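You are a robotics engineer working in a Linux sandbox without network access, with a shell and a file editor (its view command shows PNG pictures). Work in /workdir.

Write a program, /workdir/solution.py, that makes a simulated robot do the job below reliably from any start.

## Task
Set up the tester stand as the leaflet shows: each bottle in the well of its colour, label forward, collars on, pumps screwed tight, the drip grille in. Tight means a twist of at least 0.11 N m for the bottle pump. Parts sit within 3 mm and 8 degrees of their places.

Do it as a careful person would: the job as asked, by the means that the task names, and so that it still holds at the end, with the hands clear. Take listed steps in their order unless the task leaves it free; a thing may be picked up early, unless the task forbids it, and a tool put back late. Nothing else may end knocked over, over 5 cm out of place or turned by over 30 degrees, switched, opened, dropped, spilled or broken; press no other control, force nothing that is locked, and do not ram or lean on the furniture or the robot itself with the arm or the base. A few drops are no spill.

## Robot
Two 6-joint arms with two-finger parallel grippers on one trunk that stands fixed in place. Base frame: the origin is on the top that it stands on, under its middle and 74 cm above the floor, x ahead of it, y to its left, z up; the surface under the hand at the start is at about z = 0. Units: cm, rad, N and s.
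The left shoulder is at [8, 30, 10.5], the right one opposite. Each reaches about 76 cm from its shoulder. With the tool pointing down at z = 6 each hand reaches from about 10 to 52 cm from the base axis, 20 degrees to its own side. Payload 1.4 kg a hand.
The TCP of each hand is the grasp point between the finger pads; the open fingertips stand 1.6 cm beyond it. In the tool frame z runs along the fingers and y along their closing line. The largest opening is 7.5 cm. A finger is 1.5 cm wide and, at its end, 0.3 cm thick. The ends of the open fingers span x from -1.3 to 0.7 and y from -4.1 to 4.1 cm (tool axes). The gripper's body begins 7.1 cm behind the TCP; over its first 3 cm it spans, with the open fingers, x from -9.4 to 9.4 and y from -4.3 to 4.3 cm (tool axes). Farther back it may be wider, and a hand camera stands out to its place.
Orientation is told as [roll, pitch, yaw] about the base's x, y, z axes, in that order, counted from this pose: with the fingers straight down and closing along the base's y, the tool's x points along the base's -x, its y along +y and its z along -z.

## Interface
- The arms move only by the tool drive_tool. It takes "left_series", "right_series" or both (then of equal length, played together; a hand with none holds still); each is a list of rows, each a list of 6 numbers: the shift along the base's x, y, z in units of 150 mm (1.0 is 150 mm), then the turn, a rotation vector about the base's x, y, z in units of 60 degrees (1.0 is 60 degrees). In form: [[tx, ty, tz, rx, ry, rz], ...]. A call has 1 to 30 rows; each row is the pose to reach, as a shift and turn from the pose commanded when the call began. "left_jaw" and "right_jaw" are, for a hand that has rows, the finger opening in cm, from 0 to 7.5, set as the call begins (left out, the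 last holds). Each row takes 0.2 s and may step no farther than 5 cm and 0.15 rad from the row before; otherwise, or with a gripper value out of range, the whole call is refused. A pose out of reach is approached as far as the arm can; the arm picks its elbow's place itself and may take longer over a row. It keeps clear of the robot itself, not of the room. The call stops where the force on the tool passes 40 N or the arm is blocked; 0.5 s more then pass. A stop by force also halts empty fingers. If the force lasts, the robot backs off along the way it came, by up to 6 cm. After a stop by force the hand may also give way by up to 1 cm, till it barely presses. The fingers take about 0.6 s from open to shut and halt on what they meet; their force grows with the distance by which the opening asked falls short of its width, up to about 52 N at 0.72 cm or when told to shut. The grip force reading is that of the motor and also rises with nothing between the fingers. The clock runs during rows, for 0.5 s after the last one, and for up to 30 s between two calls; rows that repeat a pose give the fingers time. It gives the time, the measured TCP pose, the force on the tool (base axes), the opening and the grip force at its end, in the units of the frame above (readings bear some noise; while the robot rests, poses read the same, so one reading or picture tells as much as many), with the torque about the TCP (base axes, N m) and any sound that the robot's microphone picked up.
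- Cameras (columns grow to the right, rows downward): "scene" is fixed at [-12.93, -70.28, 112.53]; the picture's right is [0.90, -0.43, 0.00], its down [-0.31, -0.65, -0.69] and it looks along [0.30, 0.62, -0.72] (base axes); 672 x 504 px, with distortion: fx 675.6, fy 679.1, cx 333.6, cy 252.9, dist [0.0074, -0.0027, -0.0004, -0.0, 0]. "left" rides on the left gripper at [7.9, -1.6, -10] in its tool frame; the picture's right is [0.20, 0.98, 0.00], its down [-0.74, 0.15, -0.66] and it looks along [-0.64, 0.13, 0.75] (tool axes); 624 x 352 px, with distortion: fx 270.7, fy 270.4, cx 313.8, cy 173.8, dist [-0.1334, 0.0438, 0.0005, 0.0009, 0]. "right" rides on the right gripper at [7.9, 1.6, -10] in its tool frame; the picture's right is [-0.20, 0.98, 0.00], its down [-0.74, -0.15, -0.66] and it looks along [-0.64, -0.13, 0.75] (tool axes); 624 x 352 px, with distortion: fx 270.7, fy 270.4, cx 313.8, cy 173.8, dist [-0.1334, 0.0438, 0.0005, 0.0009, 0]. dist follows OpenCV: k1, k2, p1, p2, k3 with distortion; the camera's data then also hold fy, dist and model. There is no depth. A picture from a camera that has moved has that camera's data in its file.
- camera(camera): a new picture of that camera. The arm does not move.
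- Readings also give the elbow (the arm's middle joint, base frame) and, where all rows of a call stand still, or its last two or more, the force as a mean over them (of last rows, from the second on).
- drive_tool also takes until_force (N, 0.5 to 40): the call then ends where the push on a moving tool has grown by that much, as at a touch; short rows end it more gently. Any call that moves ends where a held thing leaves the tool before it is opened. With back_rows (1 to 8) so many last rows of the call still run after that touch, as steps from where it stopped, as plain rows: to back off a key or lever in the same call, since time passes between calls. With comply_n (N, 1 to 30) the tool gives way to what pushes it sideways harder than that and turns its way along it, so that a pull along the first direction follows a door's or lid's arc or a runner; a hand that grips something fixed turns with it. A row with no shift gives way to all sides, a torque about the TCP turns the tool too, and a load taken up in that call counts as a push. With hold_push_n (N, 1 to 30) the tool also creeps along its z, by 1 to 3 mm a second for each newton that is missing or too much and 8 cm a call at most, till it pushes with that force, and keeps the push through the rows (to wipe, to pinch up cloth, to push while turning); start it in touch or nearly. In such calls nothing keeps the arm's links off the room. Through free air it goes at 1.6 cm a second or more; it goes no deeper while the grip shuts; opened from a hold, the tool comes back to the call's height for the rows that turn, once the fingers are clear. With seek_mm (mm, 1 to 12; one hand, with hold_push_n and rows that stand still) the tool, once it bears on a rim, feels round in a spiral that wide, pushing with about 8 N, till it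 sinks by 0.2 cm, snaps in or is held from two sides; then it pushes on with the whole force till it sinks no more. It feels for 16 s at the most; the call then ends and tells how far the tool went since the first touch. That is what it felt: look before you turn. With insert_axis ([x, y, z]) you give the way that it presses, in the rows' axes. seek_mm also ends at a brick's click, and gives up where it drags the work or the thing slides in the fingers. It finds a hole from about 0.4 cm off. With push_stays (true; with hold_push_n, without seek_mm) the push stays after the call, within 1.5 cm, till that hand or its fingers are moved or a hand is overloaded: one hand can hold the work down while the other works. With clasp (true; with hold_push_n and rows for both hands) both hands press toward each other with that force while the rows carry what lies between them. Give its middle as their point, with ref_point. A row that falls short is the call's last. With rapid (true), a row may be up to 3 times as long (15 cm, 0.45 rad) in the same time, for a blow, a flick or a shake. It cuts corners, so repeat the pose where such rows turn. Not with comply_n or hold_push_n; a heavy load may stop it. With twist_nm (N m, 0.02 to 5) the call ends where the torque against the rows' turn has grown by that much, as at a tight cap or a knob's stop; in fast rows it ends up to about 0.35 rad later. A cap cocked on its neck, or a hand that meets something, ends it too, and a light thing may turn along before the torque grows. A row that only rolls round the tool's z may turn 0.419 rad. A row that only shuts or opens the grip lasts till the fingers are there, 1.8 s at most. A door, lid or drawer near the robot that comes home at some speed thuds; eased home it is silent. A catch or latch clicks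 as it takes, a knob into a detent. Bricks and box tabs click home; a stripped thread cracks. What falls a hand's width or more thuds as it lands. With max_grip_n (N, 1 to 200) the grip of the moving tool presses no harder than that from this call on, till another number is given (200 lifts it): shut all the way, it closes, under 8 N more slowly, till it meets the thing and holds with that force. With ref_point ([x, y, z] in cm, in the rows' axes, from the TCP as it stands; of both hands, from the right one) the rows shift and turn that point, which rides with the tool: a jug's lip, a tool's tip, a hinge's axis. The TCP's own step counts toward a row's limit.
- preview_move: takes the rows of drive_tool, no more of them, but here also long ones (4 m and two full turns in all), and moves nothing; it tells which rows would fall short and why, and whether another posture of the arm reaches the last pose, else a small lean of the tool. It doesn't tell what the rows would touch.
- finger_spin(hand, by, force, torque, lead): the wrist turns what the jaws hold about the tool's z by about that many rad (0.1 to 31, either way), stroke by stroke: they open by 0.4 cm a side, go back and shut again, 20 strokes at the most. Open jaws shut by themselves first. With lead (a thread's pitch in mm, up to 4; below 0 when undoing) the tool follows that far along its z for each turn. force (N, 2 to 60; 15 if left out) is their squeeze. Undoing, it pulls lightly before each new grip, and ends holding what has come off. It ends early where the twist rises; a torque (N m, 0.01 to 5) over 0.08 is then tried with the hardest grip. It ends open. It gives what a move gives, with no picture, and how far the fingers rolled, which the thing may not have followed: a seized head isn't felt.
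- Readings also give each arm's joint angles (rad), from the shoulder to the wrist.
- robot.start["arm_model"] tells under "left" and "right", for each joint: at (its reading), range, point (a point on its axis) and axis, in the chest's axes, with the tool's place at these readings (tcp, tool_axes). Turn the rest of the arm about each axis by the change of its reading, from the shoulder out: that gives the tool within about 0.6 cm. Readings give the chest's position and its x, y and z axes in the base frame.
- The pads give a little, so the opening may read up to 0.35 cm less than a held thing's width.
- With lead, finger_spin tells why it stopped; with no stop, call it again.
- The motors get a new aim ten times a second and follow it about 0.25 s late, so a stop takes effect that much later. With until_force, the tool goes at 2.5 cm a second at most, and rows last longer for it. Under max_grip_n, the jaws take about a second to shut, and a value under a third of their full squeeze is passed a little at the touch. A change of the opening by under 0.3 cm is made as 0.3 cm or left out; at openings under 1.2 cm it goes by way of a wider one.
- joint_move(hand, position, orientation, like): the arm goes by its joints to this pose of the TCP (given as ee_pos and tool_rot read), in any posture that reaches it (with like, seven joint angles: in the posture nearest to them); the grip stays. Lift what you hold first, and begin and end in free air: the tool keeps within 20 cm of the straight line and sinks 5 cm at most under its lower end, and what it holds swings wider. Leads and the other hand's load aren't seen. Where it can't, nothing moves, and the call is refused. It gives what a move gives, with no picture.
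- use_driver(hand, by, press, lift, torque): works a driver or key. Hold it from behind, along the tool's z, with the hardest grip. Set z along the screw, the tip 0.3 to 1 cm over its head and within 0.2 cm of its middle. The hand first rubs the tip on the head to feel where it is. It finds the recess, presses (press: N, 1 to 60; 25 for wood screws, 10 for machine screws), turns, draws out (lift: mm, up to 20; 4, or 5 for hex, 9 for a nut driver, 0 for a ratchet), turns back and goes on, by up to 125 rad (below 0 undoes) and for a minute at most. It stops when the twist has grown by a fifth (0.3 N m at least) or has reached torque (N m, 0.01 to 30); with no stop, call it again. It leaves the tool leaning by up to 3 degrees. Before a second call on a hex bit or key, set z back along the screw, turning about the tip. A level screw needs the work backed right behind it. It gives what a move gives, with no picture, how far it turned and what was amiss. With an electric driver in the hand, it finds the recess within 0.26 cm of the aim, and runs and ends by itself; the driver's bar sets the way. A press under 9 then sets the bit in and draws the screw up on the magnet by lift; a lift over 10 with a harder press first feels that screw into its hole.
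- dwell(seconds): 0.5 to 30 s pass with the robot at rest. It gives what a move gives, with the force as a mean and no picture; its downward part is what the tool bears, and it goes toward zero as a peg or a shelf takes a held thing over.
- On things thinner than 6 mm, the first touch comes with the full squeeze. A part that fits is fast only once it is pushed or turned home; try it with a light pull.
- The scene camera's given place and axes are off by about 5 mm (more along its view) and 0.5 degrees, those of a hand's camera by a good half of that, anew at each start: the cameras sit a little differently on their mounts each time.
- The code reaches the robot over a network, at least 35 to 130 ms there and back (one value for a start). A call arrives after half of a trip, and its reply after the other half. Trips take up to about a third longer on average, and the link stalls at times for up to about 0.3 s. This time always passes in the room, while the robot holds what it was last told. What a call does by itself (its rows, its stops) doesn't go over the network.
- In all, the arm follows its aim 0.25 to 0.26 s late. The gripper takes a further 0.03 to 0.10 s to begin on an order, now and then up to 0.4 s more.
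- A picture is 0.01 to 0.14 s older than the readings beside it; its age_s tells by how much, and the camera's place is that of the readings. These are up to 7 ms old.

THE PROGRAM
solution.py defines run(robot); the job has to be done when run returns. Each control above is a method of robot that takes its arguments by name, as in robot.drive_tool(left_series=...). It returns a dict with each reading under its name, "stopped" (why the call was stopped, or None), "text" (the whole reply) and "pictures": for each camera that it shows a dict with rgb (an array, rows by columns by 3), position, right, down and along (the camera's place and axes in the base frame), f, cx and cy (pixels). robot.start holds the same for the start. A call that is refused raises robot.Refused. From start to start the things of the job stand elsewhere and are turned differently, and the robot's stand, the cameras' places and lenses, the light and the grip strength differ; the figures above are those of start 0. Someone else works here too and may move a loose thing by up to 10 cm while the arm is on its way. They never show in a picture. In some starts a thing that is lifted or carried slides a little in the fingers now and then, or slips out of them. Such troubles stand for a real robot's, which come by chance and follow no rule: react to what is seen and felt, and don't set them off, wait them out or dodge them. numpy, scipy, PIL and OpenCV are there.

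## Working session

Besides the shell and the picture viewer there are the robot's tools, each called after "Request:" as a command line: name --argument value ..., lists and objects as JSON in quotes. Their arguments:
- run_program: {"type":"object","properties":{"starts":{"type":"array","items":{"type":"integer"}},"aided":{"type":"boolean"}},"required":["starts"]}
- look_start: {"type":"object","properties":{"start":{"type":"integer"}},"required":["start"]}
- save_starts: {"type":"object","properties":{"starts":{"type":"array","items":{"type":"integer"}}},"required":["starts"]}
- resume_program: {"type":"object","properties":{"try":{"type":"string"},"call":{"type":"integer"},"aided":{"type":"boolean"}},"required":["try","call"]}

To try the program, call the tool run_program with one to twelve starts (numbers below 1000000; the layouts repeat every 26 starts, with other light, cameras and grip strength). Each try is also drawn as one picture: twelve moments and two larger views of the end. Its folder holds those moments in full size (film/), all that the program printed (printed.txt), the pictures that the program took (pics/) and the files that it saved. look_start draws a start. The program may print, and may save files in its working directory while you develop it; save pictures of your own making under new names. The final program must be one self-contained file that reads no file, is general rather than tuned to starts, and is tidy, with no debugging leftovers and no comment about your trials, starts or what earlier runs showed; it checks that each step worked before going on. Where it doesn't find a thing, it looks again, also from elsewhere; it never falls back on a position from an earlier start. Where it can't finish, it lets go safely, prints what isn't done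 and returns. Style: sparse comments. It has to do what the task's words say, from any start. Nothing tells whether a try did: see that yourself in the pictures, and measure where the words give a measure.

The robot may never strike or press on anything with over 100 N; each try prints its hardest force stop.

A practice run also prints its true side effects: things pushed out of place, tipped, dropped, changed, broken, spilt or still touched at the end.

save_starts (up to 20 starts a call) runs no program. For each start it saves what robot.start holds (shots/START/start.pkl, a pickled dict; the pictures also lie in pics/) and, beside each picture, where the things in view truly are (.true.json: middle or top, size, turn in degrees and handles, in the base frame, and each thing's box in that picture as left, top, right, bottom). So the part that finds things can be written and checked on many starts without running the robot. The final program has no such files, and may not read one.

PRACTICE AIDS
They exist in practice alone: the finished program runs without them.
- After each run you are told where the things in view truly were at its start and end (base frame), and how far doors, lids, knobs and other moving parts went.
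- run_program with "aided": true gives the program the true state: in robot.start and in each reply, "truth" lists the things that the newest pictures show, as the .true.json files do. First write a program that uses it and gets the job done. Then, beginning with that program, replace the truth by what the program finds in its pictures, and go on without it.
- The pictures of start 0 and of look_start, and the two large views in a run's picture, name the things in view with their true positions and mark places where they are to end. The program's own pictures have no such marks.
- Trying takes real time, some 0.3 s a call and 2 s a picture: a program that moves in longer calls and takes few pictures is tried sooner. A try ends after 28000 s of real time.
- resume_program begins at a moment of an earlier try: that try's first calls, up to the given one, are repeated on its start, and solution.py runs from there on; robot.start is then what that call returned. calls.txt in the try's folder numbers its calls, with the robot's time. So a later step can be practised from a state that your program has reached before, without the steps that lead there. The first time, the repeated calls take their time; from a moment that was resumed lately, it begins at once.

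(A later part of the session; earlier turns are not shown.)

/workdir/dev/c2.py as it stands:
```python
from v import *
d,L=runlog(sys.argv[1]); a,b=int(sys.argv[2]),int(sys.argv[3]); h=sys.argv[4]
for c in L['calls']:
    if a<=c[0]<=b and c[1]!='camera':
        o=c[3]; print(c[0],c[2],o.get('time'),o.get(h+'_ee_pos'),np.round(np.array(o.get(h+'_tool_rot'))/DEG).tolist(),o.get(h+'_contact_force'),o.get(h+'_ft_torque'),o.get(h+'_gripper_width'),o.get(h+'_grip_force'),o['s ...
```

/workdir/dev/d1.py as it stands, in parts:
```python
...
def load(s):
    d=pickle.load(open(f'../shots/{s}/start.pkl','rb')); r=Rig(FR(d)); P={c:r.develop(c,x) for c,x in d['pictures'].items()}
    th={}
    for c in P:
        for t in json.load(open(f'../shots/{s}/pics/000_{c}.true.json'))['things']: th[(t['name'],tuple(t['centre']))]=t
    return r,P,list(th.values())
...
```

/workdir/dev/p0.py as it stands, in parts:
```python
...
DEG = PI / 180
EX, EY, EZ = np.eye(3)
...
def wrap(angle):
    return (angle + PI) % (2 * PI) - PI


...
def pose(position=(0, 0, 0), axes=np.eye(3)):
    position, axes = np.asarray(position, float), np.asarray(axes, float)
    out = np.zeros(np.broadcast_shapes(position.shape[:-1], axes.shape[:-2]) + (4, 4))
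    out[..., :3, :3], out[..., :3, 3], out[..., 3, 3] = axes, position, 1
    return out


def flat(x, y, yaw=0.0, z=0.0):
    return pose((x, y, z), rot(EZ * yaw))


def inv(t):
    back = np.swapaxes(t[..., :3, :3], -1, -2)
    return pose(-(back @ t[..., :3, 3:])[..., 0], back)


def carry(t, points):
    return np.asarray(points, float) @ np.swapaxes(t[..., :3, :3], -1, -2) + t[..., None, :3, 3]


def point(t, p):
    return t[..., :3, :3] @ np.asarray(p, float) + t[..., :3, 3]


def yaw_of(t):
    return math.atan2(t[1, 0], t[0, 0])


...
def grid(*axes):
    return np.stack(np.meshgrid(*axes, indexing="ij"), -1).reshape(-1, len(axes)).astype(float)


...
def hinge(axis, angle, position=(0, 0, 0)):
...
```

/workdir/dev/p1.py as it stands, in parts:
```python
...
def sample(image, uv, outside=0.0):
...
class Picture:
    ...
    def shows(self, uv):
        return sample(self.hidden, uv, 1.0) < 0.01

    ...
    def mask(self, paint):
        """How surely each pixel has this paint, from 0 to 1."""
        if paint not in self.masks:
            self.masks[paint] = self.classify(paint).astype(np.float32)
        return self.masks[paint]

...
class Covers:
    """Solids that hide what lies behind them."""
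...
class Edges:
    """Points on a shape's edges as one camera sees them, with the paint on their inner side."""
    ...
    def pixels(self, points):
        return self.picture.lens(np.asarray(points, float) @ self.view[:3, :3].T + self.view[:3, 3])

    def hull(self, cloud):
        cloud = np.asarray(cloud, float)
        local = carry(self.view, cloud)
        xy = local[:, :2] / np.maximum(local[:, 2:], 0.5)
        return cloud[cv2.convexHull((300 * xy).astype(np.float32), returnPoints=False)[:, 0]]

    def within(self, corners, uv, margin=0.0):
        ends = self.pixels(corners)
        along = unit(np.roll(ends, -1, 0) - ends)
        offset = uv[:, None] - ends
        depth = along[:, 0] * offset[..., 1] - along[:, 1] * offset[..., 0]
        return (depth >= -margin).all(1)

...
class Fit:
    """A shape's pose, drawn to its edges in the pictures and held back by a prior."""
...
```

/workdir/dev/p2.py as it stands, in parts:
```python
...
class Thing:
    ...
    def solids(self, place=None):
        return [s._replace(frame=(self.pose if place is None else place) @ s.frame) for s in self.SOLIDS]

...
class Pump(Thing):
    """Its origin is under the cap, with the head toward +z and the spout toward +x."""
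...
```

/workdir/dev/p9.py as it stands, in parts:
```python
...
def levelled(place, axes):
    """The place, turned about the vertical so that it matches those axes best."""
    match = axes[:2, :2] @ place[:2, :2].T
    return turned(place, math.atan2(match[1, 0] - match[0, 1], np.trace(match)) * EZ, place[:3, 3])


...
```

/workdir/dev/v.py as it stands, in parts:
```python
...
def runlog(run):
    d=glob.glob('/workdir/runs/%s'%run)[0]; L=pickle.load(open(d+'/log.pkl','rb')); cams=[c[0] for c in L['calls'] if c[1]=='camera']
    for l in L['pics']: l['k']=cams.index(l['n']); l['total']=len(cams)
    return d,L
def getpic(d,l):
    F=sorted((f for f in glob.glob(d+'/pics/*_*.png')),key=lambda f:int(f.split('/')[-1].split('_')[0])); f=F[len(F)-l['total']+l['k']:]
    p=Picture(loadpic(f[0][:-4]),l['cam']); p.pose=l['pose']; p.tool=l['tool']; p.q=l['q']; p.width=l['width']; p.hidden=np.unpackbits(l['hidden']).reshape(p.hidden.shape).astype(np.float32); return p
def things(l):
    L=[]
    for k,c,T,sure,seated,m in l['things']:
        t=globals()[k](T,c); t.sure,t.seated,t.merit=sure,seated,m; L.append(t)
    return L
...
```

Request:
run_program --starts '[4,6]' --aided true

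```text
start 4: the program ran to its end; ended at 440 s after 242 calls; force stops 0; side effects: ts pump is still touched; picture: runs/016_start4/film.png
truly, at the start (base frame, cm): blue tester bottle middle [41.4, 3.0, 5.7], turned -67.0 degrees; tester collar middle [43.7, -6.6, 0.5], turned -39.0 degrees; orange tester bottle middle [32.9, 16.9, 5.7], turned -69.0 degrees; tester collar middle [24.5, -9.8, 0.5], turned 146.0 degrees; green tester bottle middle [42.1, 14.8, 5.7], turned 31.0 degrees; tester collar middle [16.1, -17.1, 0.5], turned 4.0 degrees; pink tester bottle middle [46.1, -14.1, 5.7], turned 100.0 degrees; tester collar middle [42.9, -66.2, 0.5], turned 141.0 degrees; drip grille middle [15.1, 5.0, 0.7], turned -105.0 degrees; bottle pump middle [18.9, -56.5, 1.5], turned -106.0 degrees; bottle pump middle [20.4, -63.9, 1.5], turned 147.0 degrees; bottle pump middle [18.5, -38.4, 1.5], turned -46.0 degrees; bottle pump middle [20.5, -48.8, 1.5], turned -103.0 degrees; leaflet middle [64.2, -35.6, 13.3], turned -90.0 degrees; sealed cotton pads carton middle [68.0, 27.0, 4.5], turned -89.0 degrees; sealed tint gloves carton middle [68.0, 55.0, 4.5], turned -82.0 degrees
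truly, at the end (base frame, cm): blue tester bottle middle [36.1, -14.2, 6.8], turned -90.0 degrees; tester collar middle [43.7, -6.6, 0.5], turned -39.0 degrees; orange tester bottle middle [32.9, 16.9, 5.7], turned -69.0 degrees; tester collar middle [24.5, -9.8, 0.5], turned 146.0 degrees; green tester bottle middle [42.1, 14.8, 5.7], turned 31.0 degrees; tester collar middle [35.6, -13.8, 10.5], turned 127.0 degrees; pink tester bottle middle [46.1, -14.1, 5.7], turned 100.0 degrees; tester collar middle [42.9, -66.2, 0.5], turned 141.0 degrees; drip grille middle [15.1, 5.0, 0.7], turned -105.0 degrees; bottle pump middle [18.9, -56.5, 1.5], turned -106.0 degrees; bottle pump middle [20.4, -63.9, 1.5], turned 147.0 degrees; bottle pump middle [18.5, -38.4, 1.5], turned -46.0 degrees; bottle pump middle [35.9, -13.2, 10.1], turned 169.0 degrees; leaflet middle [64.2, -35.6, 13.3], turned -90.0 degrees
ttle
#140   turn r 18 0.6 False wound -7 (-0.06 -0.07 10.80|0.7 0.7 170.4) TRUE [36.6, -14.1, 9.9] yaw 168.0 tilt 0
#149   turn r 108 0.6 False wound -368 (-0.00 -0.02 10.66|0.6 1.0 170.6) TRUE [36.7, -14.0, 9.9] yaw 168.0 tilt 0
#156 TROUBLE the pump is not seen on its bottle
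#158   turn r 28 0.6 False wound -367 (-0.08 -0.08 10.75|0.4 0.6 169.7) TRUE [36.6, -14.1, 9.9] yaw 168.0 tilt 0
#165   turn r 108 0.6 False wound -367 (-0.05 -0.06 10.63|0.5 0.4 170.1) TRUE [36.7, -14.0, 9.9] yaw 168.0 tilt 0
#172   turn r 108 0.6 True wound -370 (-0.08 -0.10 10.70|1.0 0.6 172.7) TRUE [36.6, -14.0, 9.9] yaw 170.0 tilt 0
#180 TROUBLE the pump is not seen on its bottle
#182   turn r 23 0.6 False wound -367 (-0.10 -0.08 10.82|0.8 0.3 169.9) TRUE [36.6, -14.0, 9.9] yaw 168.0 tilt 0
#189   turn r 108 0.6 True wound -728 (-0.10 -0.08 10.77|1.0 0.6 171.0) TRUE [36.6, -14.0, 9.9] yaw 169.0 tilt 0
#198   turn r 107 0.6 False wound -727 (0.01 -0.01 10.61|0.6 1.2 170.4) TRUE [36.7, -14.0, 9.9] yaw 168.0 tilt 0
#205 TROUBLE the pump is not seen on its bottle
#207   turn r 28 0.6 False wound -726 (-0.02 -0.07 10.81|0.3 0.7 169.4) TRUE [36.7, -14.0, 9.9] yaw 168.0 tilt 0
#215 TROUBLE the pump is not seen on its bottle
#219   turn r 18 0.6 False wound -727 (-0.05 -0.01 10.78|1.0 0.6 170.2) TRUE [36.6, -14.1, 9.9] yaw 168.0 tilt 0
#226 TROUBLE the pump is not seen on its bottle
#226 t 411.0 (0.00 0.00 10.20|-0.0 -0.0 -101.8) TRUE [35.9, -13.2, 10.1] yaw 169.0 tilt 8
#228   turn r 20 0.6 False wound -727 (-0.10 -0.09 10.83|0.8 -0.1 169.9) TRUE [36.6, -14.1, 9.9] yaw 168.0 tilt 0
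#235   turn r 108 0.6 True wound -728 (-0.09 -0.06 10.77|1.2 0.4 171.3) TRUE [36.6, -14.0, 9.9] yaw 169.0 tilt 0
Traceback (most recent call last):
  File "solution.py", line 2465, in run
    r.screw(p,B); say('t',r.robot.t)
    ~~~~~~~^^^^^
  File "solution.py", line 2227, in screw
    self.unwind(arm, pump, bottle)
    ~~~~~~~~~~~^^^^^^^^^^^^^^^^^^^
  File "solution.py", line 2219, in unwind
    self.turn_pump(arm, pump, bottle, behind if pump.wound < behind else PI, UNDOING)
    ~~~~~~~~~~~~~~^^^^^^^^^^^^^^^^^^^^^^^^^^^^^^^^^^^^^^^^^^^^^^^^^^^^^^^^^^^^^^^^^^^
  File "solution.py", line 2433, in g
    o=f(self,*a,**k)
  File "solution.py", line 2210, in turn_pump
    self.see_pump(arm, pump, bottle, rolled)
    ~~~~~~~~~~~~~^^^^^^^^^^^^^^^^^^^^^^^^^^^
  File "solution.py", line 2152, in see_pump
    raise Trouble("the pump is not seen on its bottle")
<run_path>.Trouble: the pump is not seen on its bottle

start 6: the program ran to its end; ended at 428 s after 216 calls; force stops 0; side effects: none; picture: runs/016_start6/film.png
truly, at the start (base frame, cm): blue tester bottle middle [64.7, 15.7, 5.7], turned -126.0 degrees; tester collar middle [24.4, 40.0, 0.5], turned 91.0 degrees; orange tester bottle middle [62.8, 43.2, 5.7], turned 72.0 degrees; tester collar middle [15.3, 24.4, 0.5], turned -2.0 degrees; green tester bottle middle [66.9, 36.3, 5.7], turned 6.0 degrees; tester collar middle [38.2, -1.2, 0.5], turned 159.0 degrees; pink tester bottle middle [30.9, 33.6, 5.7], turned -124.0 degrees; drip grille middle [53.3, 50.3, 0.7], turned -155.0 degrees; bottle pump middle [41.6, 3.8, 1.5], turned 105.0 degrees; bottle pump middle [53.9, 7.5, 1.6], turned -29.0 degrees; bottle pump middle [28.6, 14.6, 1.5], turned -81.0 degrees; bottle pump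 middle [13.4, 12.1, 1.5], turned 103.0 degrees; leaflet middle [56.3, -12.8, 13.3], turned -126.0 degrees
truly, at the end (base frame, cm): blue tester bottle middle [64.7, 15.7, 5.7], turned -126.0 degrees; tester collar middle [33.5, 2.9, 10.3], turned 79.0 degrees; orange tester bottle middle [62.8, 43.2, 5.7], turned 72.0 degrees; tester collar middle [15.3, 24.4, 0.5], turned -2.0 degrees; green tester bottle middle [66.9, 36.3, 5.7], turned 6.0 degrees; tester collar middle [38.2, -1.2, 0.5], turned 159.0 degrees; pink tester bottle middle [33.4, 3.0, 6.5], turned -137.0 degrees; tester collar middle [8.7, 11.9, 0.5], turned -22.0 degrees; drip grille middle [53.3, 50.3, 0.7], turned -155.0 degrees; bottle pump middle [41.6, 3.8, 1.5], turned 105.0 degrees; bottle pump middle [53.9, 7.5, 1.6], turned -29.0 degrees; bottle pump middle [28.6, 14.6, 1.5], turned -81.0 degrees; bottle pump middle [33.8, 3.5, 9.3], turned 138.0 degrees; leaflet middle [56.3, -12.8, 13.3], turned -126.0 degrees; gift tray middle [-30.8, -54.1, 1.8], turned -135.0 degrees
NAL [14. 12.  1.] t 217
#109   held w 3.00 q 0.76 (-0.10 -0.02 0.00|0.6 0.4 0.8)
#109 PUT pump left cost 0.3 lean 82 open 5.4 FINAL t 235
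#113   hover (0.23 0.08 -0.05|0.2 -0.2 0.0)  err (-0.00 0.00 0.00|-0.0 -0.0 0.0)
#116   sink 4.8 True (0.13 -0.00 4.87|-0.0 -0.1 0.0) [0.1, 0.6, 1.7]
#121   hover (0.07 -0.02 0.09|-0.2 0.1 -0.0)  err (0.01 0.10 0.07|-0.0 -0.0 -0.0)
#123   sink -0.2 True (-0.05 -0.02 -0.01|-0.0 0.2 0.0) [-1.2, 0.9, 3.1]
#126   CONFIRM pump True q 0.88 [-0.04 -0.01  0.04] dz 0.10
#138   turn l 82 0.6 False wound -85 (0.12 -0.66 10.81|2.5 -0.6 -79.3) TRUE [33.2, 4.1, 10.0] yaw 154.0 tilt 5
#142   turn l -180 0.15 False wound 83 (-0.01 -0.05 10.53|1.1 -0.4 -161.9) TRUE [33.7, 3.7, 9.9] yaw 154.0 tilt 0
#149   turn l -180 0.15 False wound 242 (0.03 -0.01 10.38|-0.8 1.5 38.5) TRUE [33.3, 2.3, 9.8] yaw -6.0 tilt 0
#156   turn l -180 0.15 False wound 311 (0.01 0.01 10.39|-0.7 -0.4 -29.9) TRUE [32.7, 2.8, 9.7] yaw -75.0 tilt 0
#164   turn l -180 0.15 False wound 468 (0.01 -0.02 10.23|0.1 0.6 172.7) TRUE [34.0, 3.4, 9.6] yaw 126.0 tilt 0
#174   turn l -180 0.15 False wound 629 (0.01 -0.01 10.04|-1.1 1.0 12.1) TRUE [33.0, 2.4, 9.5] yaw -31.0 tilt 0
#181   turn l -180 0.15 False wound 719 (0.14 0.02 9.94|-0.4 -0.9 -78.6) TRUE [33.6, 3.7, 9.3] yaw 160.0 tilt 0
#183   turn l -180 0.15 False wound 796 (0.01 -0.07 9.97|0.8 -0.4 -155.7) TRUE [33.6, 3.7, 9.3] yaw 160.0 tilt 0
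#189   turn l -180 0.15 True wound 809 (0.11 -0.04 9.97|0.3 -0.2 -168.5) TRUE [33.8, 3.5, 9.3] yaw 147.0 tilt 0
#194   turn l -29 0.25 False wound 701 (0.08 -0.05 10.06|-0.5 -1.3 -60.7) TRUE [33.8, 3.5, 9.3] yaw 147.0 tilt 0
#200   turn l -180 0.15 True wound 817 (0.13 -0.04 10.00|1.4 0.1 -175.8) TRUE [33.8, 3.5, 9.3] yaw 139.0 tilt 0
#208   turn l -29 0.25 True wound 639 (0.01 0.01 10.06|-0.2 -0.1 1.5) TRUE [33.9, 3.5, 9.3] yaw 138.0 tilt 0
#215   turn l -29 0.25 True wound 641 (0.09 0.02 10.00|-0.5 -0.5 -0.0) TRUE [33.8, 3.5, 9.3] yaw 138.0 tilt 0
Traceback (most recent call last):
  File "solution.py", line 2463, in run
    steps(r,12)
    ~~~~~^^^^^^
  File "solution.py", line 2450, in steps
    try: r.step()
         ~~~~~~^^
  File "solution.py", line 2345, in step
    move = self.choose()
  File "solution.py", line 2280, in choose
    things = [thing for thing in self.loose() if isinstance(thing, self.due()) and thing.sure]
                                                 ~~~~~~~~~~^^^^^^^^^^^^^^^^^^^
TypeError: isinstance() arg 2 must be a type, a tuple of types, or a union
```

```bash
cd /workdir/dev; grep -n -A6 "CONFIRM pump" ../runs/016_start4/printed.txt | cut -c1-200; python c2.py 016_start4 118 150 right | cut -c1-200; python c2.py 016_start6 126 138 left | cut -c1-200;  python c2.py 016_start6 176 215 left | grep -B1 twist| cut -c1-190; ls ../runs/016_start6
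```

```text
23:#122   CONFIRM pump True q 0.84 [-0.16 -0.    0.09] dz 0.16
24-#131   turn r 115 0.6 True wound -6 (-0.10 -0.03 10.80|1.1 0.4 169.5) TRUE [36.7, -14.0, 9.9] yaw 167.0 tilt 0
25-#138 TROUBLE the pump is not seen on its bottle
26-#140   turn r 18 0.6 False wound -7 (-0.06 -0.07 10.80|0.7 0.7 170.4) TRUE [36.6, -14.1, 9.9] yaw 168.0 tilt 0
27-#149   turn r 108 0.6 False wound -368 (-0.00 -0.02 10.66|0.6 1.0 170.6) TRUE [36.7, -14.0, 9.9] yaw 168.0 tilt 0
28-#156 TROUBLE the pump is not seen on its bottle
29-#158   turn r 28 0.6 False wound -367 (-0.08 -0.08 10.75|0.4 0.6 169.7) TRUE [36.6, -14.1, 9.9] yaw 168.0 tilt 0
118 {} 215.8 [35.27, -14.17, 13.66] [-1.0, -74.0, 2.0] [0.0, -0.2, 1.9] [0.04, 0.04, 0.0] 2.99 45.3  []
119 {} 216.8 [35.38, -14.32, 13.46] [1.0, -75.0, -0.0] [-1.4, -0.2, 2.8] [-0.14, 0.24, 0.03] 2.99 44.9  []
120 {'max_grip_n': 200, 'right_jaw': 5.390000000000001} 217.8 [35.35, -14.28, 13.05] [1.0, -74.0, -1.0] [0.7, 0.0, 0.8] [-0.06, 0.03, 0.04] 5.4 0.1  []
121 {} 219.2 [30.94, -14.27, 14.21] [4.0, -74.0, -4.0] [1.5, 0.0, -0.8] [0.03, -0.05, 0.04] 5.4 0.1  []
123 {'right_jaw': 7.3} 223.9 [37.25, -13.96, 17.57] [4.0, -3.0, -81.0] [-1.9, -0.2, -1.5] [0.01, -0.05, 0.03] 7.31 0.1  []
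125 {} 225.9 [36.44, -14.3, 16.25] [2.0, -4.0, -83.0] [2.0, 0.1, 0.9] [-0.01, 0.01, 0.02] 7.31 0.0  []
127 {} 227.4 [36.46, -14.29, 15.72] [2.0, -4.0, -82.0] [-0.1, -0.4, 0.9] [0.02, -0.01, 0.02] 7.31 0.0  []
128 {'max_grip_n': 30, 'right_jaw': 0.0} 229.8 [36.47, -14.32, 15.56] [1.0, -4.0, -82.0] [-0.1, -0.9, 3.3] [0.0, 0.06, 0.0] 2.66 28.7  []
129 {'twist_nm': 0.6} 234.2 [36.96, -14.46, 15.61] [2.0, -6.0, -28.0] [1.7, 0.2, 3.3] [-0.02, 0.03, 0.01] 2.66 27.9 stopped in row 12 (right hand): the torque grew by the amount asked; the commanded p
130 {'max_grip_n': 200, 'right_jaw': 7.3} 235.2 [36.82, -14.57, 15.37] [1.0, -5.0, -30.0] [-0.3, 1.2, 0.0] [-0.03, 0.01, -0.01] 7.27 0.0  []
132 {} 238.2 [36.19, -13.99, 15.84] [2.0, -3.0, -77.0] [1.3, 0.9, 0.8] [0.01, 0.0, 0.03] 7.27 0.1  []
134 {} 239.8 [36.29, -14.12, 15.72] [1.0, -4.0, -77.0] [-1.2, -0.9, -1.1] [0.02, 0.01, 0.01] 7.27 0.1  []
135 {'max_grip_n': 30, 'right_jaw': 0.0} 242.3 [36.29, -14.21, 15.74] [1.0, -4.0, -77.0] [-0.6, 0.5, -0.1] [-0.03, 0.03, -0.02] 2.66 28.5  []
136 {'twist_nm': 0.6} 248.6 [37.27, -14.02, 15.8] [2.0, -9.0, 10.0] [-1.3, -1.3, -0.4] [-0.03, -0.01, -0.01] 0.0 38.8 stopped in row 15 (right hand): the held thing left the tool; the commanded pose i
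137 {'max_grip_n': 200, 'right_jaw': 7.3} 249.8 [37.41, -14.3, 15.8] [1.0, -9.0, 10.0] [0.9, -1.9, 1.2] [0.03, 0.02, -0.03] 7.24 0.1  []
139 {} 252.6 [36.32, -13.89, 14.96] [3.0, 0.0, -27.0] [2.4, 1.5, 1.5] [-0.04, -0.04, 0.02] 7.27 0.0  []
141 {} 255.5 [36.3, -14.56, 15.8] [2.0, -4.0, -77.0] [2.6, 0.8, 0.6] [0.02, 0.03, 0.03] 7.27 0.0  []
143 {} 257.0 [36.23, -14.3, 15.82] [1.0, -4.0, -77.0] [-2.0, -1.8, -1.7] [0.06, -0.03, 0.02] 7.27 0.0  []
144 {} 258.0 [36.32, -14.03, 15.94] [2.0, -4.0, -77.0] [0.6, -0.4, -0.6] [-0.04, 0.0, -0.02] 7.27 0.1  []
145 {} 259.0 [36.31, -14.31, 15.86] [1.0, -4.0, -77.0] [0.6, 0.5, 1.2] [0.07, -0.01, 0.01] 7.27 0.0  []
146 {'max_grip_n': 30, 'right_jaw': 0.0} 261.6 [36.21, -14.43, 15.86] [1.0, -5.0, -77.0] [1.3, 0.9, 1.4] [0.0, 0.0, -0.02] 2.66 29.4  []
147 {'twist_nm': 0.6} 265.7 [37.15, -14.21, 15.87] [2.0, -8.0, -7.0] [-1.1, -1.4, -1.0] [-0.05, 0.02, -0.01] 0.72 0.3 stopped in row 13 (right hand): the held thing left the tool; the commanded pose i
148 {'max_grip_n': 200, 'right_jaw': 7.3} 266.9 [37.32, -14.27, 15.89] [2.0, -8.0, -7.0] [0.1, -1.2, 0.2] [0.01, -0.01, 0.0] 7.24 0.1  []
150 {} 270.5 [36.22, -14.11, 15.65] [1.0, -3.0, -77.0] [1.8, 0.2, 1.2] [-0.03, 0.03, -0.02] 7.24 0.1  []
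127 {'left_jaw': 7.3} 259.7 [33.0, 2.51, 17.45] [0.0, -15.0, -94.0] [-1.8, 2.6, -2.5] [0.03, -0.04, 0.03] 7.31 0.0  []
129 {} 261.6 [32.92, 2.59, 15.57] [-0.0, -8.0, -94.0] [-1.2, 2.4, -1.9] [-0.07, 0.0, -0.03] 7.31 0.1  []
131 {} 263.0 [32.67, 2.28, 15.99] [0.0, -9.0, -94.0] [2.8, -3.3, 1.9] [0.0, -0.01, -0.02] 7.31 0.0  []
132 {} 264.0 [32.95, 2.46, 15.2] [-0.0, -8.0, -94.0] [-1.7, 2.6, -2.0] [-0.02, 0.01, 0.0] 7.31 0.0  []
133 {} 265.1 [32.74, 2.2, 15.97] [0.0, -9.0, -94.0] [0.5, -0.4, -0.5] [-0.02, -0.03, 0.01] 7.31 0.0  []
134 {} 266.1 [32.99, 2.43, 15.61] [0.0, -9.0, -94.0] [-0.4, -0.1, 0.7] [0.0, 0.01, 0.01] 7.31 0.2  []
135 {'max_grip_n': 30, 'left_jaw': 0.0} 268.9 [32.97, 2.49, 15.21] [-0.0, -8.0, -94.0] [-0.9, 0.3, 1.6] [-0.03, 0.03, -0.01] 2.69 28.6  []
136 {'twist_nm': 0.6} 275.4 [33.58, 2.12, 15.68] [-4.0, -8.0, -11.0] [0.8, -0.8, -0.2] [-0.01, 0.01, -0.02] 0.0 45.3 stopped in row 14 (left hand): the held thing left the tool; the commanded pose is 
137 {'max_grip_n': 200, 'left_jaw': 7.3} 276.6 [33.79, 1.91, 15.69] [-5.0, -8.0, -11.0] [0.2, -0.2, 0.5] [-0.02, 0.0, 0.01] 7.29 0.0  []
178 {'max_grip_n': 15, 'left_jaw': 0.0} 360.2 [33.15, 2.42, 15.29] [-3.0, -3.0, 42.0] [-0.8, 0.2, 1.0] [0.05, 0.0, -0.01] 2.71 10.6  []
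179 {'twist_nm': 0.15} 367.0 [32.64, 2.26, 15.04] [2.0, -8.0, -127.0] [2.3, -2.3, 2.5] [0.0, 0.02, 0.02] 2.71 10.6  []
--
186 {'max_grip_n': 15, 'left_jaw': 0.0} 380.4 [33.18, 2.48, 15.29] [-3.0, -3.0, 52.0] [0.7, -1.6, -0.3] [0.0, 0.06, -0.02] 2.71 12.4  []
187 {'twist_nm': 0.15} 382.0 [33.09, 2.14, 15.22] [-3.0, -3.0, 32.0] [1.2, -0.8, 4.0] [0.11, -0.06, -0.12] 2.71 12.6 stopped in row 6 (left hand): the torque grew by the amount asked; the co
--
197 {'max_grip_n': 15, 'left_jaw': 0.0} 404.2 [33.16, 2.33, 15.21] [-3.0, -5.0, 22.0] [0.7, -2.3, 0.3] [-0.01, -0.03, 0.13] 2.83 13.8  []
198 {'twist_nm': 0.15} 405.4 [33.02, 2.17, 15.16] [-3.0, -4.0, 18.0] [1.5, -0.7, 1.9] [0.0, -0.02, 0.02] 2.75 9.6 stopped in row 3 (left hand): the torque grew by the amount asked; the comma
--
205 {'max_grip_n': 45, 'left_jaw': 0.0} 416.8 [32.73, 2.37, 14.81] [2.0, -3.0, -134.0] [-1.2, 1.7, 1.0] [-0.04, 0.03, -0.01] 2.67 40.8  []
206 {'twist_nm': 0.25} 418.0 [32.65, 2.32, 14.86] [2.0, -3.0, -136.0] [-1.2, 1.3, 0.5] [0.05, 0.06, 0.03] 2.67 40.6 stopped in row 4 (left hand): the torque grew by the amount asked; the com
--
212 {'max_grip_n': 45, 'left_jaw': 0.0} 424.3 [32.85, 2.36, 14.99] [2.0, -3.0, -134.0] [1.6, -2.1, -0.2] [0.01, -0.04, 0.0] 2.67 41.2  []
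213 {'twist_nm': 0.25} 425.4 [32.8, 2.38, 14.93] [3.0, -3.0, -135.0] [0.7, 0.5, -0.9] [0.0, -0.04, 0.06] 2.67 40.8 stopped in row 4 (left hand): the torque grew by the amount asked; the comm
calls.txt
film
film.png
log.pkl
pics
printed.txt
solution.py
```

```bash
cd /workdir/dev; cat > c3.py <<'E'
from v import *
d,L=runlog(sys.argv[1]); a,b=int(sys.argv[2]),int(sys.argv[3])
for l in L['pics']:
    if a<=l['n']<=b: print(l['n'],[(t['centre'],t['yaw'],t['tilt']) for t in l['truth'] or [] if 'pump' in t['name'] and t['centre'][2]>6])
E
python c3.py 016_start6 124 142; python v.py 016_start6 1 130 138 140 181 183 194
```

```text
126 [([33.8, 3.6, 9.9], 151.0, 0)]
128 [([33.8, 3.6, 9.9], 151.0, 0)]
130 [([33.8, 3.6, 9.9], 151.0, 0)]
138 [([33.2, 4.1, 10.0], 154.0, 5)]
140 [([33.7, 3.7, 9.9], 154.0, 0)]
142 [([33.7, 3.7, 9.9], 154.0, 0)]
```

View /tmp/a.png

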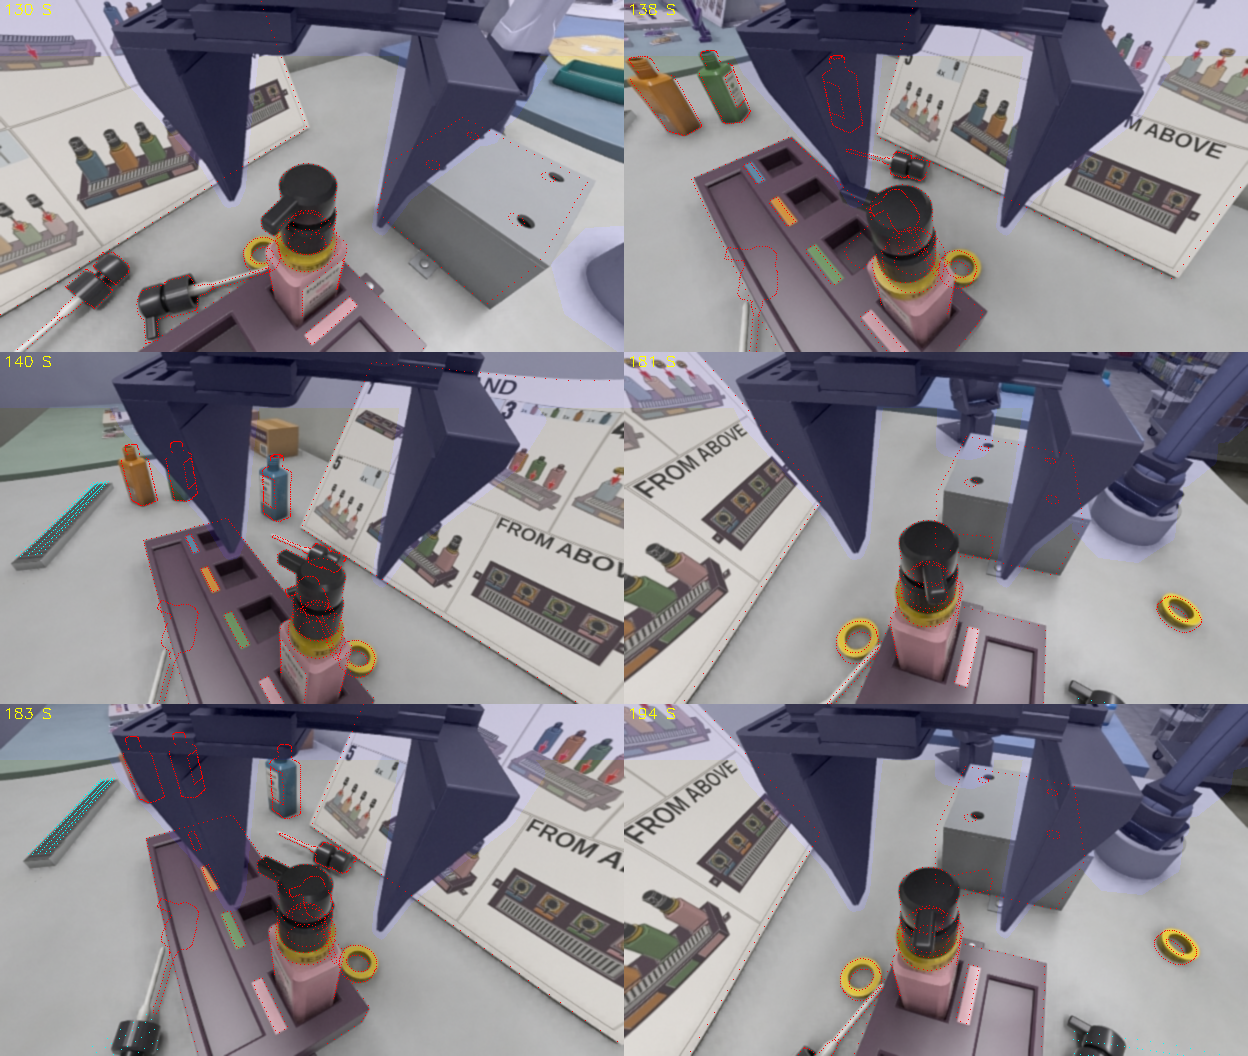

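```bash
cd /workdir; python - <<'E'
import json
d=json.load(open('shots/4/pics/000_scene.true.json'))
print([k for k in d]); 
for t in d['things']:
    if 'pump' in t['name'] or 'stand' in t['name']: print(t); 
for k in d:
    if k!='things': print(k,str(d[k])[:1500])
E
ls runs/016_start6/film; cat runs/016_start6/calls.txt | tail -3
```

```text
['time_s', 'things']
{'name': 'bottle pump', 'centre': [18.9, -56.5, 1.5], 'size': [3.1, 4.6, 11.4], 'yaw': -106.0, 'tilt': 93, 'foot_top_z': [-0.9, 3.8], 'box': [473, 232, 504, 279]}
{'name': 'bottle pump', 'centre': [20.4, -63.9, 1.5], 'size': [3.1, 4.6, 11.4], 'yaw': 147.0, 'tilt': 93, 'foot_top_z': [-0.9, 3.8], 'box': [485, 228, 536, 247]}
{'name': 'bottle pump', 'centre': [18.5, -38.4, 1.5], 'size': [3.1, 4.6, 11.4], 'yaw': -46.0, 'tilt': 93, 'foot_top_z': [-0.9, 3.8], 'box': [416, 279, 441, 297]}
{'name': 'bottle pump', 'centre': [20.5, -48.8, 1.5], 'size': [3.1, 4.6, 11.4], 'yaw': -103.0, 'tilt': 93, 'foot_top_z': [-0.9, 3.8], 'box': [440, 237, 472, 285]}
time_s 0.0
00_0s.png
01_16s.png
02_35s.png
03_66s.png
04_95s.png
05_121s.png
06_149s.png
07_188s.png
08_228s.png
09_283s.png
10_355s.png
11_428s.png
214 426.4 s drive_tool
215 426.5 s camera
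216 428.1 s drive_tool
```

View /workdir/start0/pics/000_scene.png

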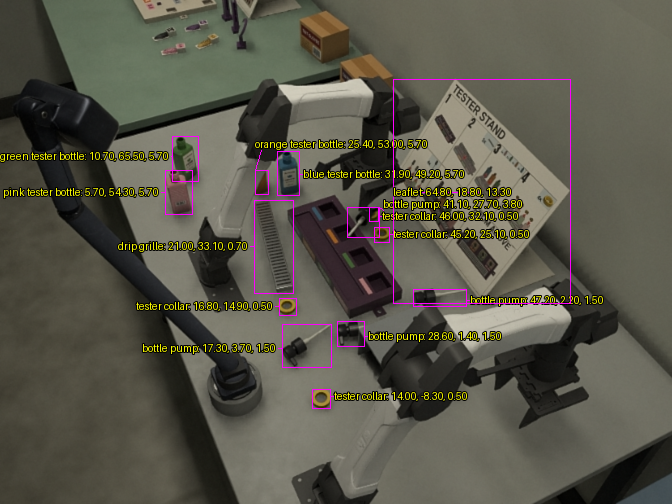

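```bash
cd /workdir/dev; cat > c4.py <<'E'
from v import *
import itertools
def cases():
    for run in ('014_start4','014_start1','015_start2','016_start4','016_start6'):
        d,L=runlog(run)
        for l in L['pics']:
            T=[t for t in l['truth'] or [] if 'pump' in t['name'] and t['centre'][2]>9 and t['centre'][2]<10.2 and t['tilt']<2]
            th=things(l); P=[t for t in th if isinstance(t,Pump) and t.seated]; B=[t for t in th if isinstance(t,Bottle) and t.seated]
            if T and P and l['cam']!='scene' and l['width']>7 : yield run,l['n'],getpic(d,l),P[0],B[0],T[0]['yaw']*DEG,Covers([s for t in th if t.sure and t is not P[0] for s in t.solids()])
def spout_scores(picture,place,yaws):
    edges=Edges(picture,inv(picture.pose)@place)
    uv=edges.pixels(carry(hinge(2,yaws),grid(np.linspace(1.5,2.8,6),[-.2,0,.2],[3.55,3.9]))).reshape(-1,2)
    free=picture.shows(uv)&~edges.within(edges.hull(np.r_[Pump.HEAD,Pump.CAP]),uv,1.5)
    return ((sample(picture.mask('black'),uv)-.5)*free).reshape(len(yaws),-1).mean(1)
if __name__=='__main__':
  for run,n,p,P,B,y,cov in cases():
    start=levelled(B.pose@pose((Pump.REST-.3)*EZ),flat(0,0,y))
    f=Fit(P.draw,start@flat(0,0,.1),[p],(.3,.3,.4,.02,.02,.15),(10,6,3,2),covers=cov)
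    yaws=np.arange(72)*5*DEG; s=spout_scores(p,f.pose@flat(0,0,y-yaw_of(f.pose)),yaws); far=np.abs(wrap(yaws))>.5
    eye=point(inv(start),p.pose[:3,3])
    print(run[:3],n,'rel %4.0f'%(math.atan2(eye[1],eye[0])/DEG),'q %.2f err %3.0f sd %.0f'%(f.quality,wrap(yaw_of(f.pose)-y)/DEG,f.covariance[5,5]**.5/DEG),'true %.2f near %.2f@%d far %.2f@%d'%(s[0],s[~far].max(),wrap(yaws[~far][s[~far].argmax()])/DEG,s[far].max(),wrap(yaws[far][s[far].argmax()])/DEG))
E
python c4.py | awk 'NR%2==0'
```

```text
014 115 rel   10 q 0.73 err  10 sd 5 true 0.00 near 0.00@0 far 0.50@-85
014 125 rel  108 q 0.52 err   6 sd 3 true -0.39 near -0.36@-24 far 0.38@-90
014 135 rel  -62 q 0.44 err  -1 sd 2 true -0.40 near -0.23@-24 far 0.15@-94
014 143 rel  106 q 0.41 err  -0 sd 3 true -0.40 near -0.35@-24 far 0.37@-90
014 152 rel  -66 q 0.37 err   0 sd 3 true -0.39 near -0.27@-24 far 0.13@-94
014 163 rel    5 q 0.57 err   1 sd 5 true 0.00 near 0.01@-19 far 0.50@-90
014 170 rel  107 q 0.44 err   3 sd 3 true -0.47 near -0.46@-24 far 0.38@-90
014 177 rel  106 q 0.47 err   3 sd 3 true -0.47 near -0.46@-24 far 0.38@-90
014 184 rel  106 q 0.48 err   2 sd 3 true -0.47 near -0.46@-24 far 0.38@-90
014 191 rel  102 q 0.43 err   2 sd 3 true -0.47 near -0.46@-24 far 0.38@-90
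014 119 rel   36 q 0.75 err  13 sd 2 true -0.17 near 0.00@15 far 0.46@-90
014 123 rel  129 q 0.57 err   5 sd 4 true -0.46 near -0.39@-24 far 0.44@-90
014 131 rel  -44 q 0.59 err   6 sd 1 true -0.17 near 0.00@-19 far 0.31@-90
014 141 rel  122 q 0.47 err   6 sd 5 true -0.46 near -0.43@-24 far 0.42@-90
014 149 rel  -46 q 0.50 err  12 sd 2 true -0.20 near -0.00@-14 far 0.29@-90
014 158 rel  127 q 0.41 err  10 sd 4 true -0.46 near -0.41@24 far 0.46@-90
014 165 rel  129 q 0.38 err   6 sd 3 true -0.46 near -0.43@-24 far 0.46@-90
014 172 rel  133 q 0.38 err   6 sd 6 true -0.46 near -0.40@-24 far 0.46@-90
014 178 rel  129 q 0.35 err   2 sd 3 true -0.46 near -0.43@-24 far 0.46@-90
014 184 rel  127 q 0.42 err   5 sd 2 true -0.46 near -0.36@24 far 0.46@-90
014 191 rel  128 q 0.37 err   2 sd 3 true -0.46 near -0.43@-24 far 0.46@-90
014 197 rel  127 q 0.45 err  16 sd 3 true -0.46 near -0.37@24 far 0.46@-90
015 149 rel  -79 q 0.48 err   3 sd 2 true -0.43 near -0.36@-24 far 0.04@-49
015 156 rel   -4 q 0.70 err   9 sd 1 true 0.00 near 0.00@0 far 0.46@-90
016 126 rel  -79 q 0.50 err   7 sd 4 true -0.42 near -0.35@24 far 0.02@-109
016 133 rel  -74 q 0.54 err   6 sd 5 true -0.44 near -0.33@-24 far 0.02@-94
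016 142 rel  -76 q 0.62 err   6 sd 4 true -0.46 near -0.35@-24 far 0.02@-99
016 151 rel  -75 q 0.57 err   9 sd 4 true -0.41 near -0.33@24 far 0.00@-94
016 160 rel  -77 q 0.58 err   1 sd 5 true -0.42 near -0.35@24 far 0.01@-99
016 167 rel  -75 q 0.62 err   4 sd 3 true -0.41 near -0.32@24 far 0.00@-94
016 174 rel  -78 q 0.60 err  10 sd 4 true -0.41 near -0.31@24 far 0.00@-94
016 184 rel  -78 q 0.58 err   6 sd 4 true -0.42 near -0.32@24 far 0.00@-94
016 191 rel  -77 q 0.55 err   9 sd 5 true -0.41 near -0.30@24 far 0.01@-99
016 200 rel  -75 q 0.63 err  13 sd 3 true -0.39 near -0.31@24 far 0.00@-94
016 209 rel  -76 q 0.61 err   7 sd 3 true -0.47 near -0.35@-24 far 0.02@-99
016 219 rel  -32 q 0.61 err  -1 sd 1 true -0.10 near 0.00@-24 far 0.42@-94
016 228 rel  -33 q 0.59 err   5 sd 1 true -0.18 near 0.00@-24 far 0.41@-94
016 235 rel  -31 q 0.62 err   2 sd 2 true -0.15 near 0.00@-24 far 0.41@-94
016 128 rel  -57 q 0.59 err   7 sd 5 true -0.39 near -0.17@-24 far 0.19@-94
016 140 rel   30 q 0.67 err  14 sd 4 true -0.08 near 0.00@9 far 0.46@-90
016 144 rel   70 q 0.60 err   8 sd 4 true -0.31 near -0.24@24 far 0.35@-90
016 151 rel  138 q 0.66 err  14 sd 2 true -0.23 near 0.04@-14 far 0.37@-94
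016 158 rel  -60 q 0.60 err  -7 sd 2 true -0.42 near -0.12@-19 far 0.18@-94
016 166 rel   93 q 0.59 err   9 sd 4 true -0.36 near -0.25@24 far 0.33@-90
016 176 rel -100 q 0.55 err   5 sd 4 true -0.42 near -0.37@-24 far 0.00@-120
016 183 rel   33 q 0.50 err  13 sd 2 true -0.08 near 0.00@15 far 0.46@-90
016 189 rel   76 q 0.45 err   7 sd 3 true -0.39 near -0.29@-24 far 0.38@-94
016 194 rel  -86 q 0.48 err  14 sd 2 true 0.17 near 0.43@9 far 0.33@29
016 200 rel   70 q 0.33 err   3 sd 5 true -0.36 near -0.15@24 far 0.39@-90
016 208 rel  -83 q 0.45 err  16 sd 1 true -0.29 near 0.41@24 far 0.43@29
016 215 rel  -82 q 0.44 err  14 sd 2 true -0.23 near 0.43@24 far 0.42@29
```

```bash
cd /workdir/dev; sed -i "s/T\[0\]\['yaw'\]\*DEG,/(T[0]['yaw']-90)*DEG,/" c4.py; python c4.py | awk 'NR%2==1' | awk '{$1=$1};1' | cut -c5- | sort -k3 -n | paste - - 
```

```text
174 rel -177 q 0.71 err -3 sd 1 true 0.33 near 0.33@-4 far 0.37@-114	137 rel -169 q 0.79 err -0 sd 1 true 0.38 near 0.38@0 far 0.00@170
193 rel -167 q 0.65 err -1 sd 1 true 0.38 near 0.38@0 far 0.00@175	186 rel -165 q 0.72 err -1 sd 1 true 0.38 near 0.38@0 far 0.00@175
172 rel -163 q 0.69 err -1 sd 1 true 0.38 near 0.38@0 far 0.00@-180	179 rel -162 q 0.72 err -1 sd 1 true 0.38 near 0.38@0 far 0.00@-180
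117 rel -161 q 0.89 err -1 sd 1 true 0.38 near 0.38@0 far 0.00@-180	165 rel -159 q 0.70 err -1 sd 1 true 0.38 near 0.38@0 far 0.00@-180
170 rel -145 q 0.63 err 0 sd 1 true 0.44 near 0.44@0 far 0.00@-165	195 rel -145 q 0.61 err -1 sd 1 true 0.44 near 0.45@-4 far 0.00@-165
189 rel -144 q 0.61 err -0 sd 1 true 0.46 near 0.46@0 far 0.00@-160	163 rel -143 q 0.66 err 1 sd 1 true 0.44 near 0.44@0 far 0.00@-160
176 rel -142 q 0.65 err -0 sd 1 true 0.44 near 0.44@0 far 0.00@-160	182 rel -142 q 0.65 err -0 sd 1 true 0.44 near 0.44@0 far 0.00@-160
147 rel -141 q 0.66 err 0 sd 1 true 0.46 near 0.46@0 far 0.00@-160	129 rel -140 q 0.71 err 1 sd 1 true 0.44 near 0.45@-4 far 0.00@-160
156 rel -132 q 0.76 err -1 sd 1 true 0.04 near 0.15@-14 far 0.14@-80	181 rel -9 q 0.54 err 6 sd 6 true 0.00 near 0.00@0 far 0.44@70
192 rel -5 q 0.59 err 9 sd 5 true 0.00 near 0.00@0 far 0.30@70	124 rel 8 q 0.73 err 7 sd 5 true 0.00 near 0.01@-24 far 0.06@-170
202 rel 8 q 0.56 err 3 sd 6 true 0.00 near 0.00@0 far 0.43@109	210 rel 8 q 0.57 err 9 sd 5 true 0.00 near 0.00@0 far 0.43@119
151 rel 9 q 0.65 err 6 sd 5 true 0.00 near 0.00@0 far 0.05@40	221 rel 13 q 0.71 err 6 sd 5 true 0.00 near 0.01@-9 far 0.00@29
230 rel 13 q 0.77 err 6 sd 5 true 0.00 near 0.00@-9 far 0.00@29	237 rel 14 q 0.85 err 7 sd 5 true 0.00 near 0.00@0 far 0.00@29
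127 rel 23 q 0.86 err 1 sd 1 true 0.03 near 0.03@0 far 0.00@29	145 rel 24 q 0.83 err 0 sd 1 true 0.03 near 0.06@-4 far 0.00@29
164 rel 29 q 0.81 err 1 sd 1 true 0.11 near 0.16@-4 far 0.38@90	130 rel 33 q 0.91 err 0 sd 1 true 0.15 near 0.21@-4 far 0.00@29
156 rel 47 q 0.71 err 2 sd 1 true 0.32 near 0.32@0 far 0.00@29	139 rel 48 q 0.81 err 2 sd 1 true 0.33 near 0.33@0 far 0.10@85
158 rel 48 q 0.81 err 1 sd 1 true 0.34 near 0.37@-4 far 0.04@80	207 rel 48 q 0.79 err 1 sd 1 true 0.35 near 0.38@-4 far 0.02@75
182 rel 53 q 0.89 err 1 sd 1 true 0.35 near 0.40@-4 far 0.00@35	131 rel 59 q 0.63 err 16 sd 1 true 0.40 near 0.40@-4 far 0.00@45
189 rel 59 q 0.65 err 16 sd 1 true 0.39 near 0.39@0 far 0.00@40	217 rel 60 q 0.82 err 2 sd 1 true 0.40 near 0.40@-4 far 0.00@40
140 rel 61 q 0.62 err 16 sd 1 true 0.42 near 0.42@-4 far 0.00@45	172 rel 62 q 0.82 err 2 sd 1 true 0.37 near 0.39@-4 far 0.00@45
165 rel 76 q 0.77 err 1 sd 1 true 0.34 near 0.40@4 far 0.12@40	149 rel 82 q 0.79 err 2 sd 1 true 0.36 near 0.42@4 far 0.11@49
198 rel 88 q 0.77 err 2 sd 1 true 0.34 near 0.40@4 far 0.05@59	155 rel 98 q 0.74 err 3 sd 1 true 0.39 near 0.44@4 far 0.00@80
113 rel 103 q 0.86 err 1 sd 1 true 0.47 near 0.49@4 far 0.00@85	121 rel 125 q 0.88 err 1 sd 1 true 0.46 near 0.46@0 far 0.00@104
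142 rel 126 q 0.85 err -2 sd 1 true 0.46 near 0.46@0 far 0.08@-75	196 rel 154 q 0.60 err -1 sd 1 true 0.39 near 0.39@0 far 0.37@-144
204 rel 159 q 0.69 err 1 sd 1 true 0.43 near 0.43@0 far 0.00@140	149 rel 160 q 0.84 err -1 sd 1 true 0.34 near 0.34@0 far 0.38@-140
185 rel 171 q 0.70 err -1 sd 1 true 0.38 near 0.38@0 far 0.00@-155	
```

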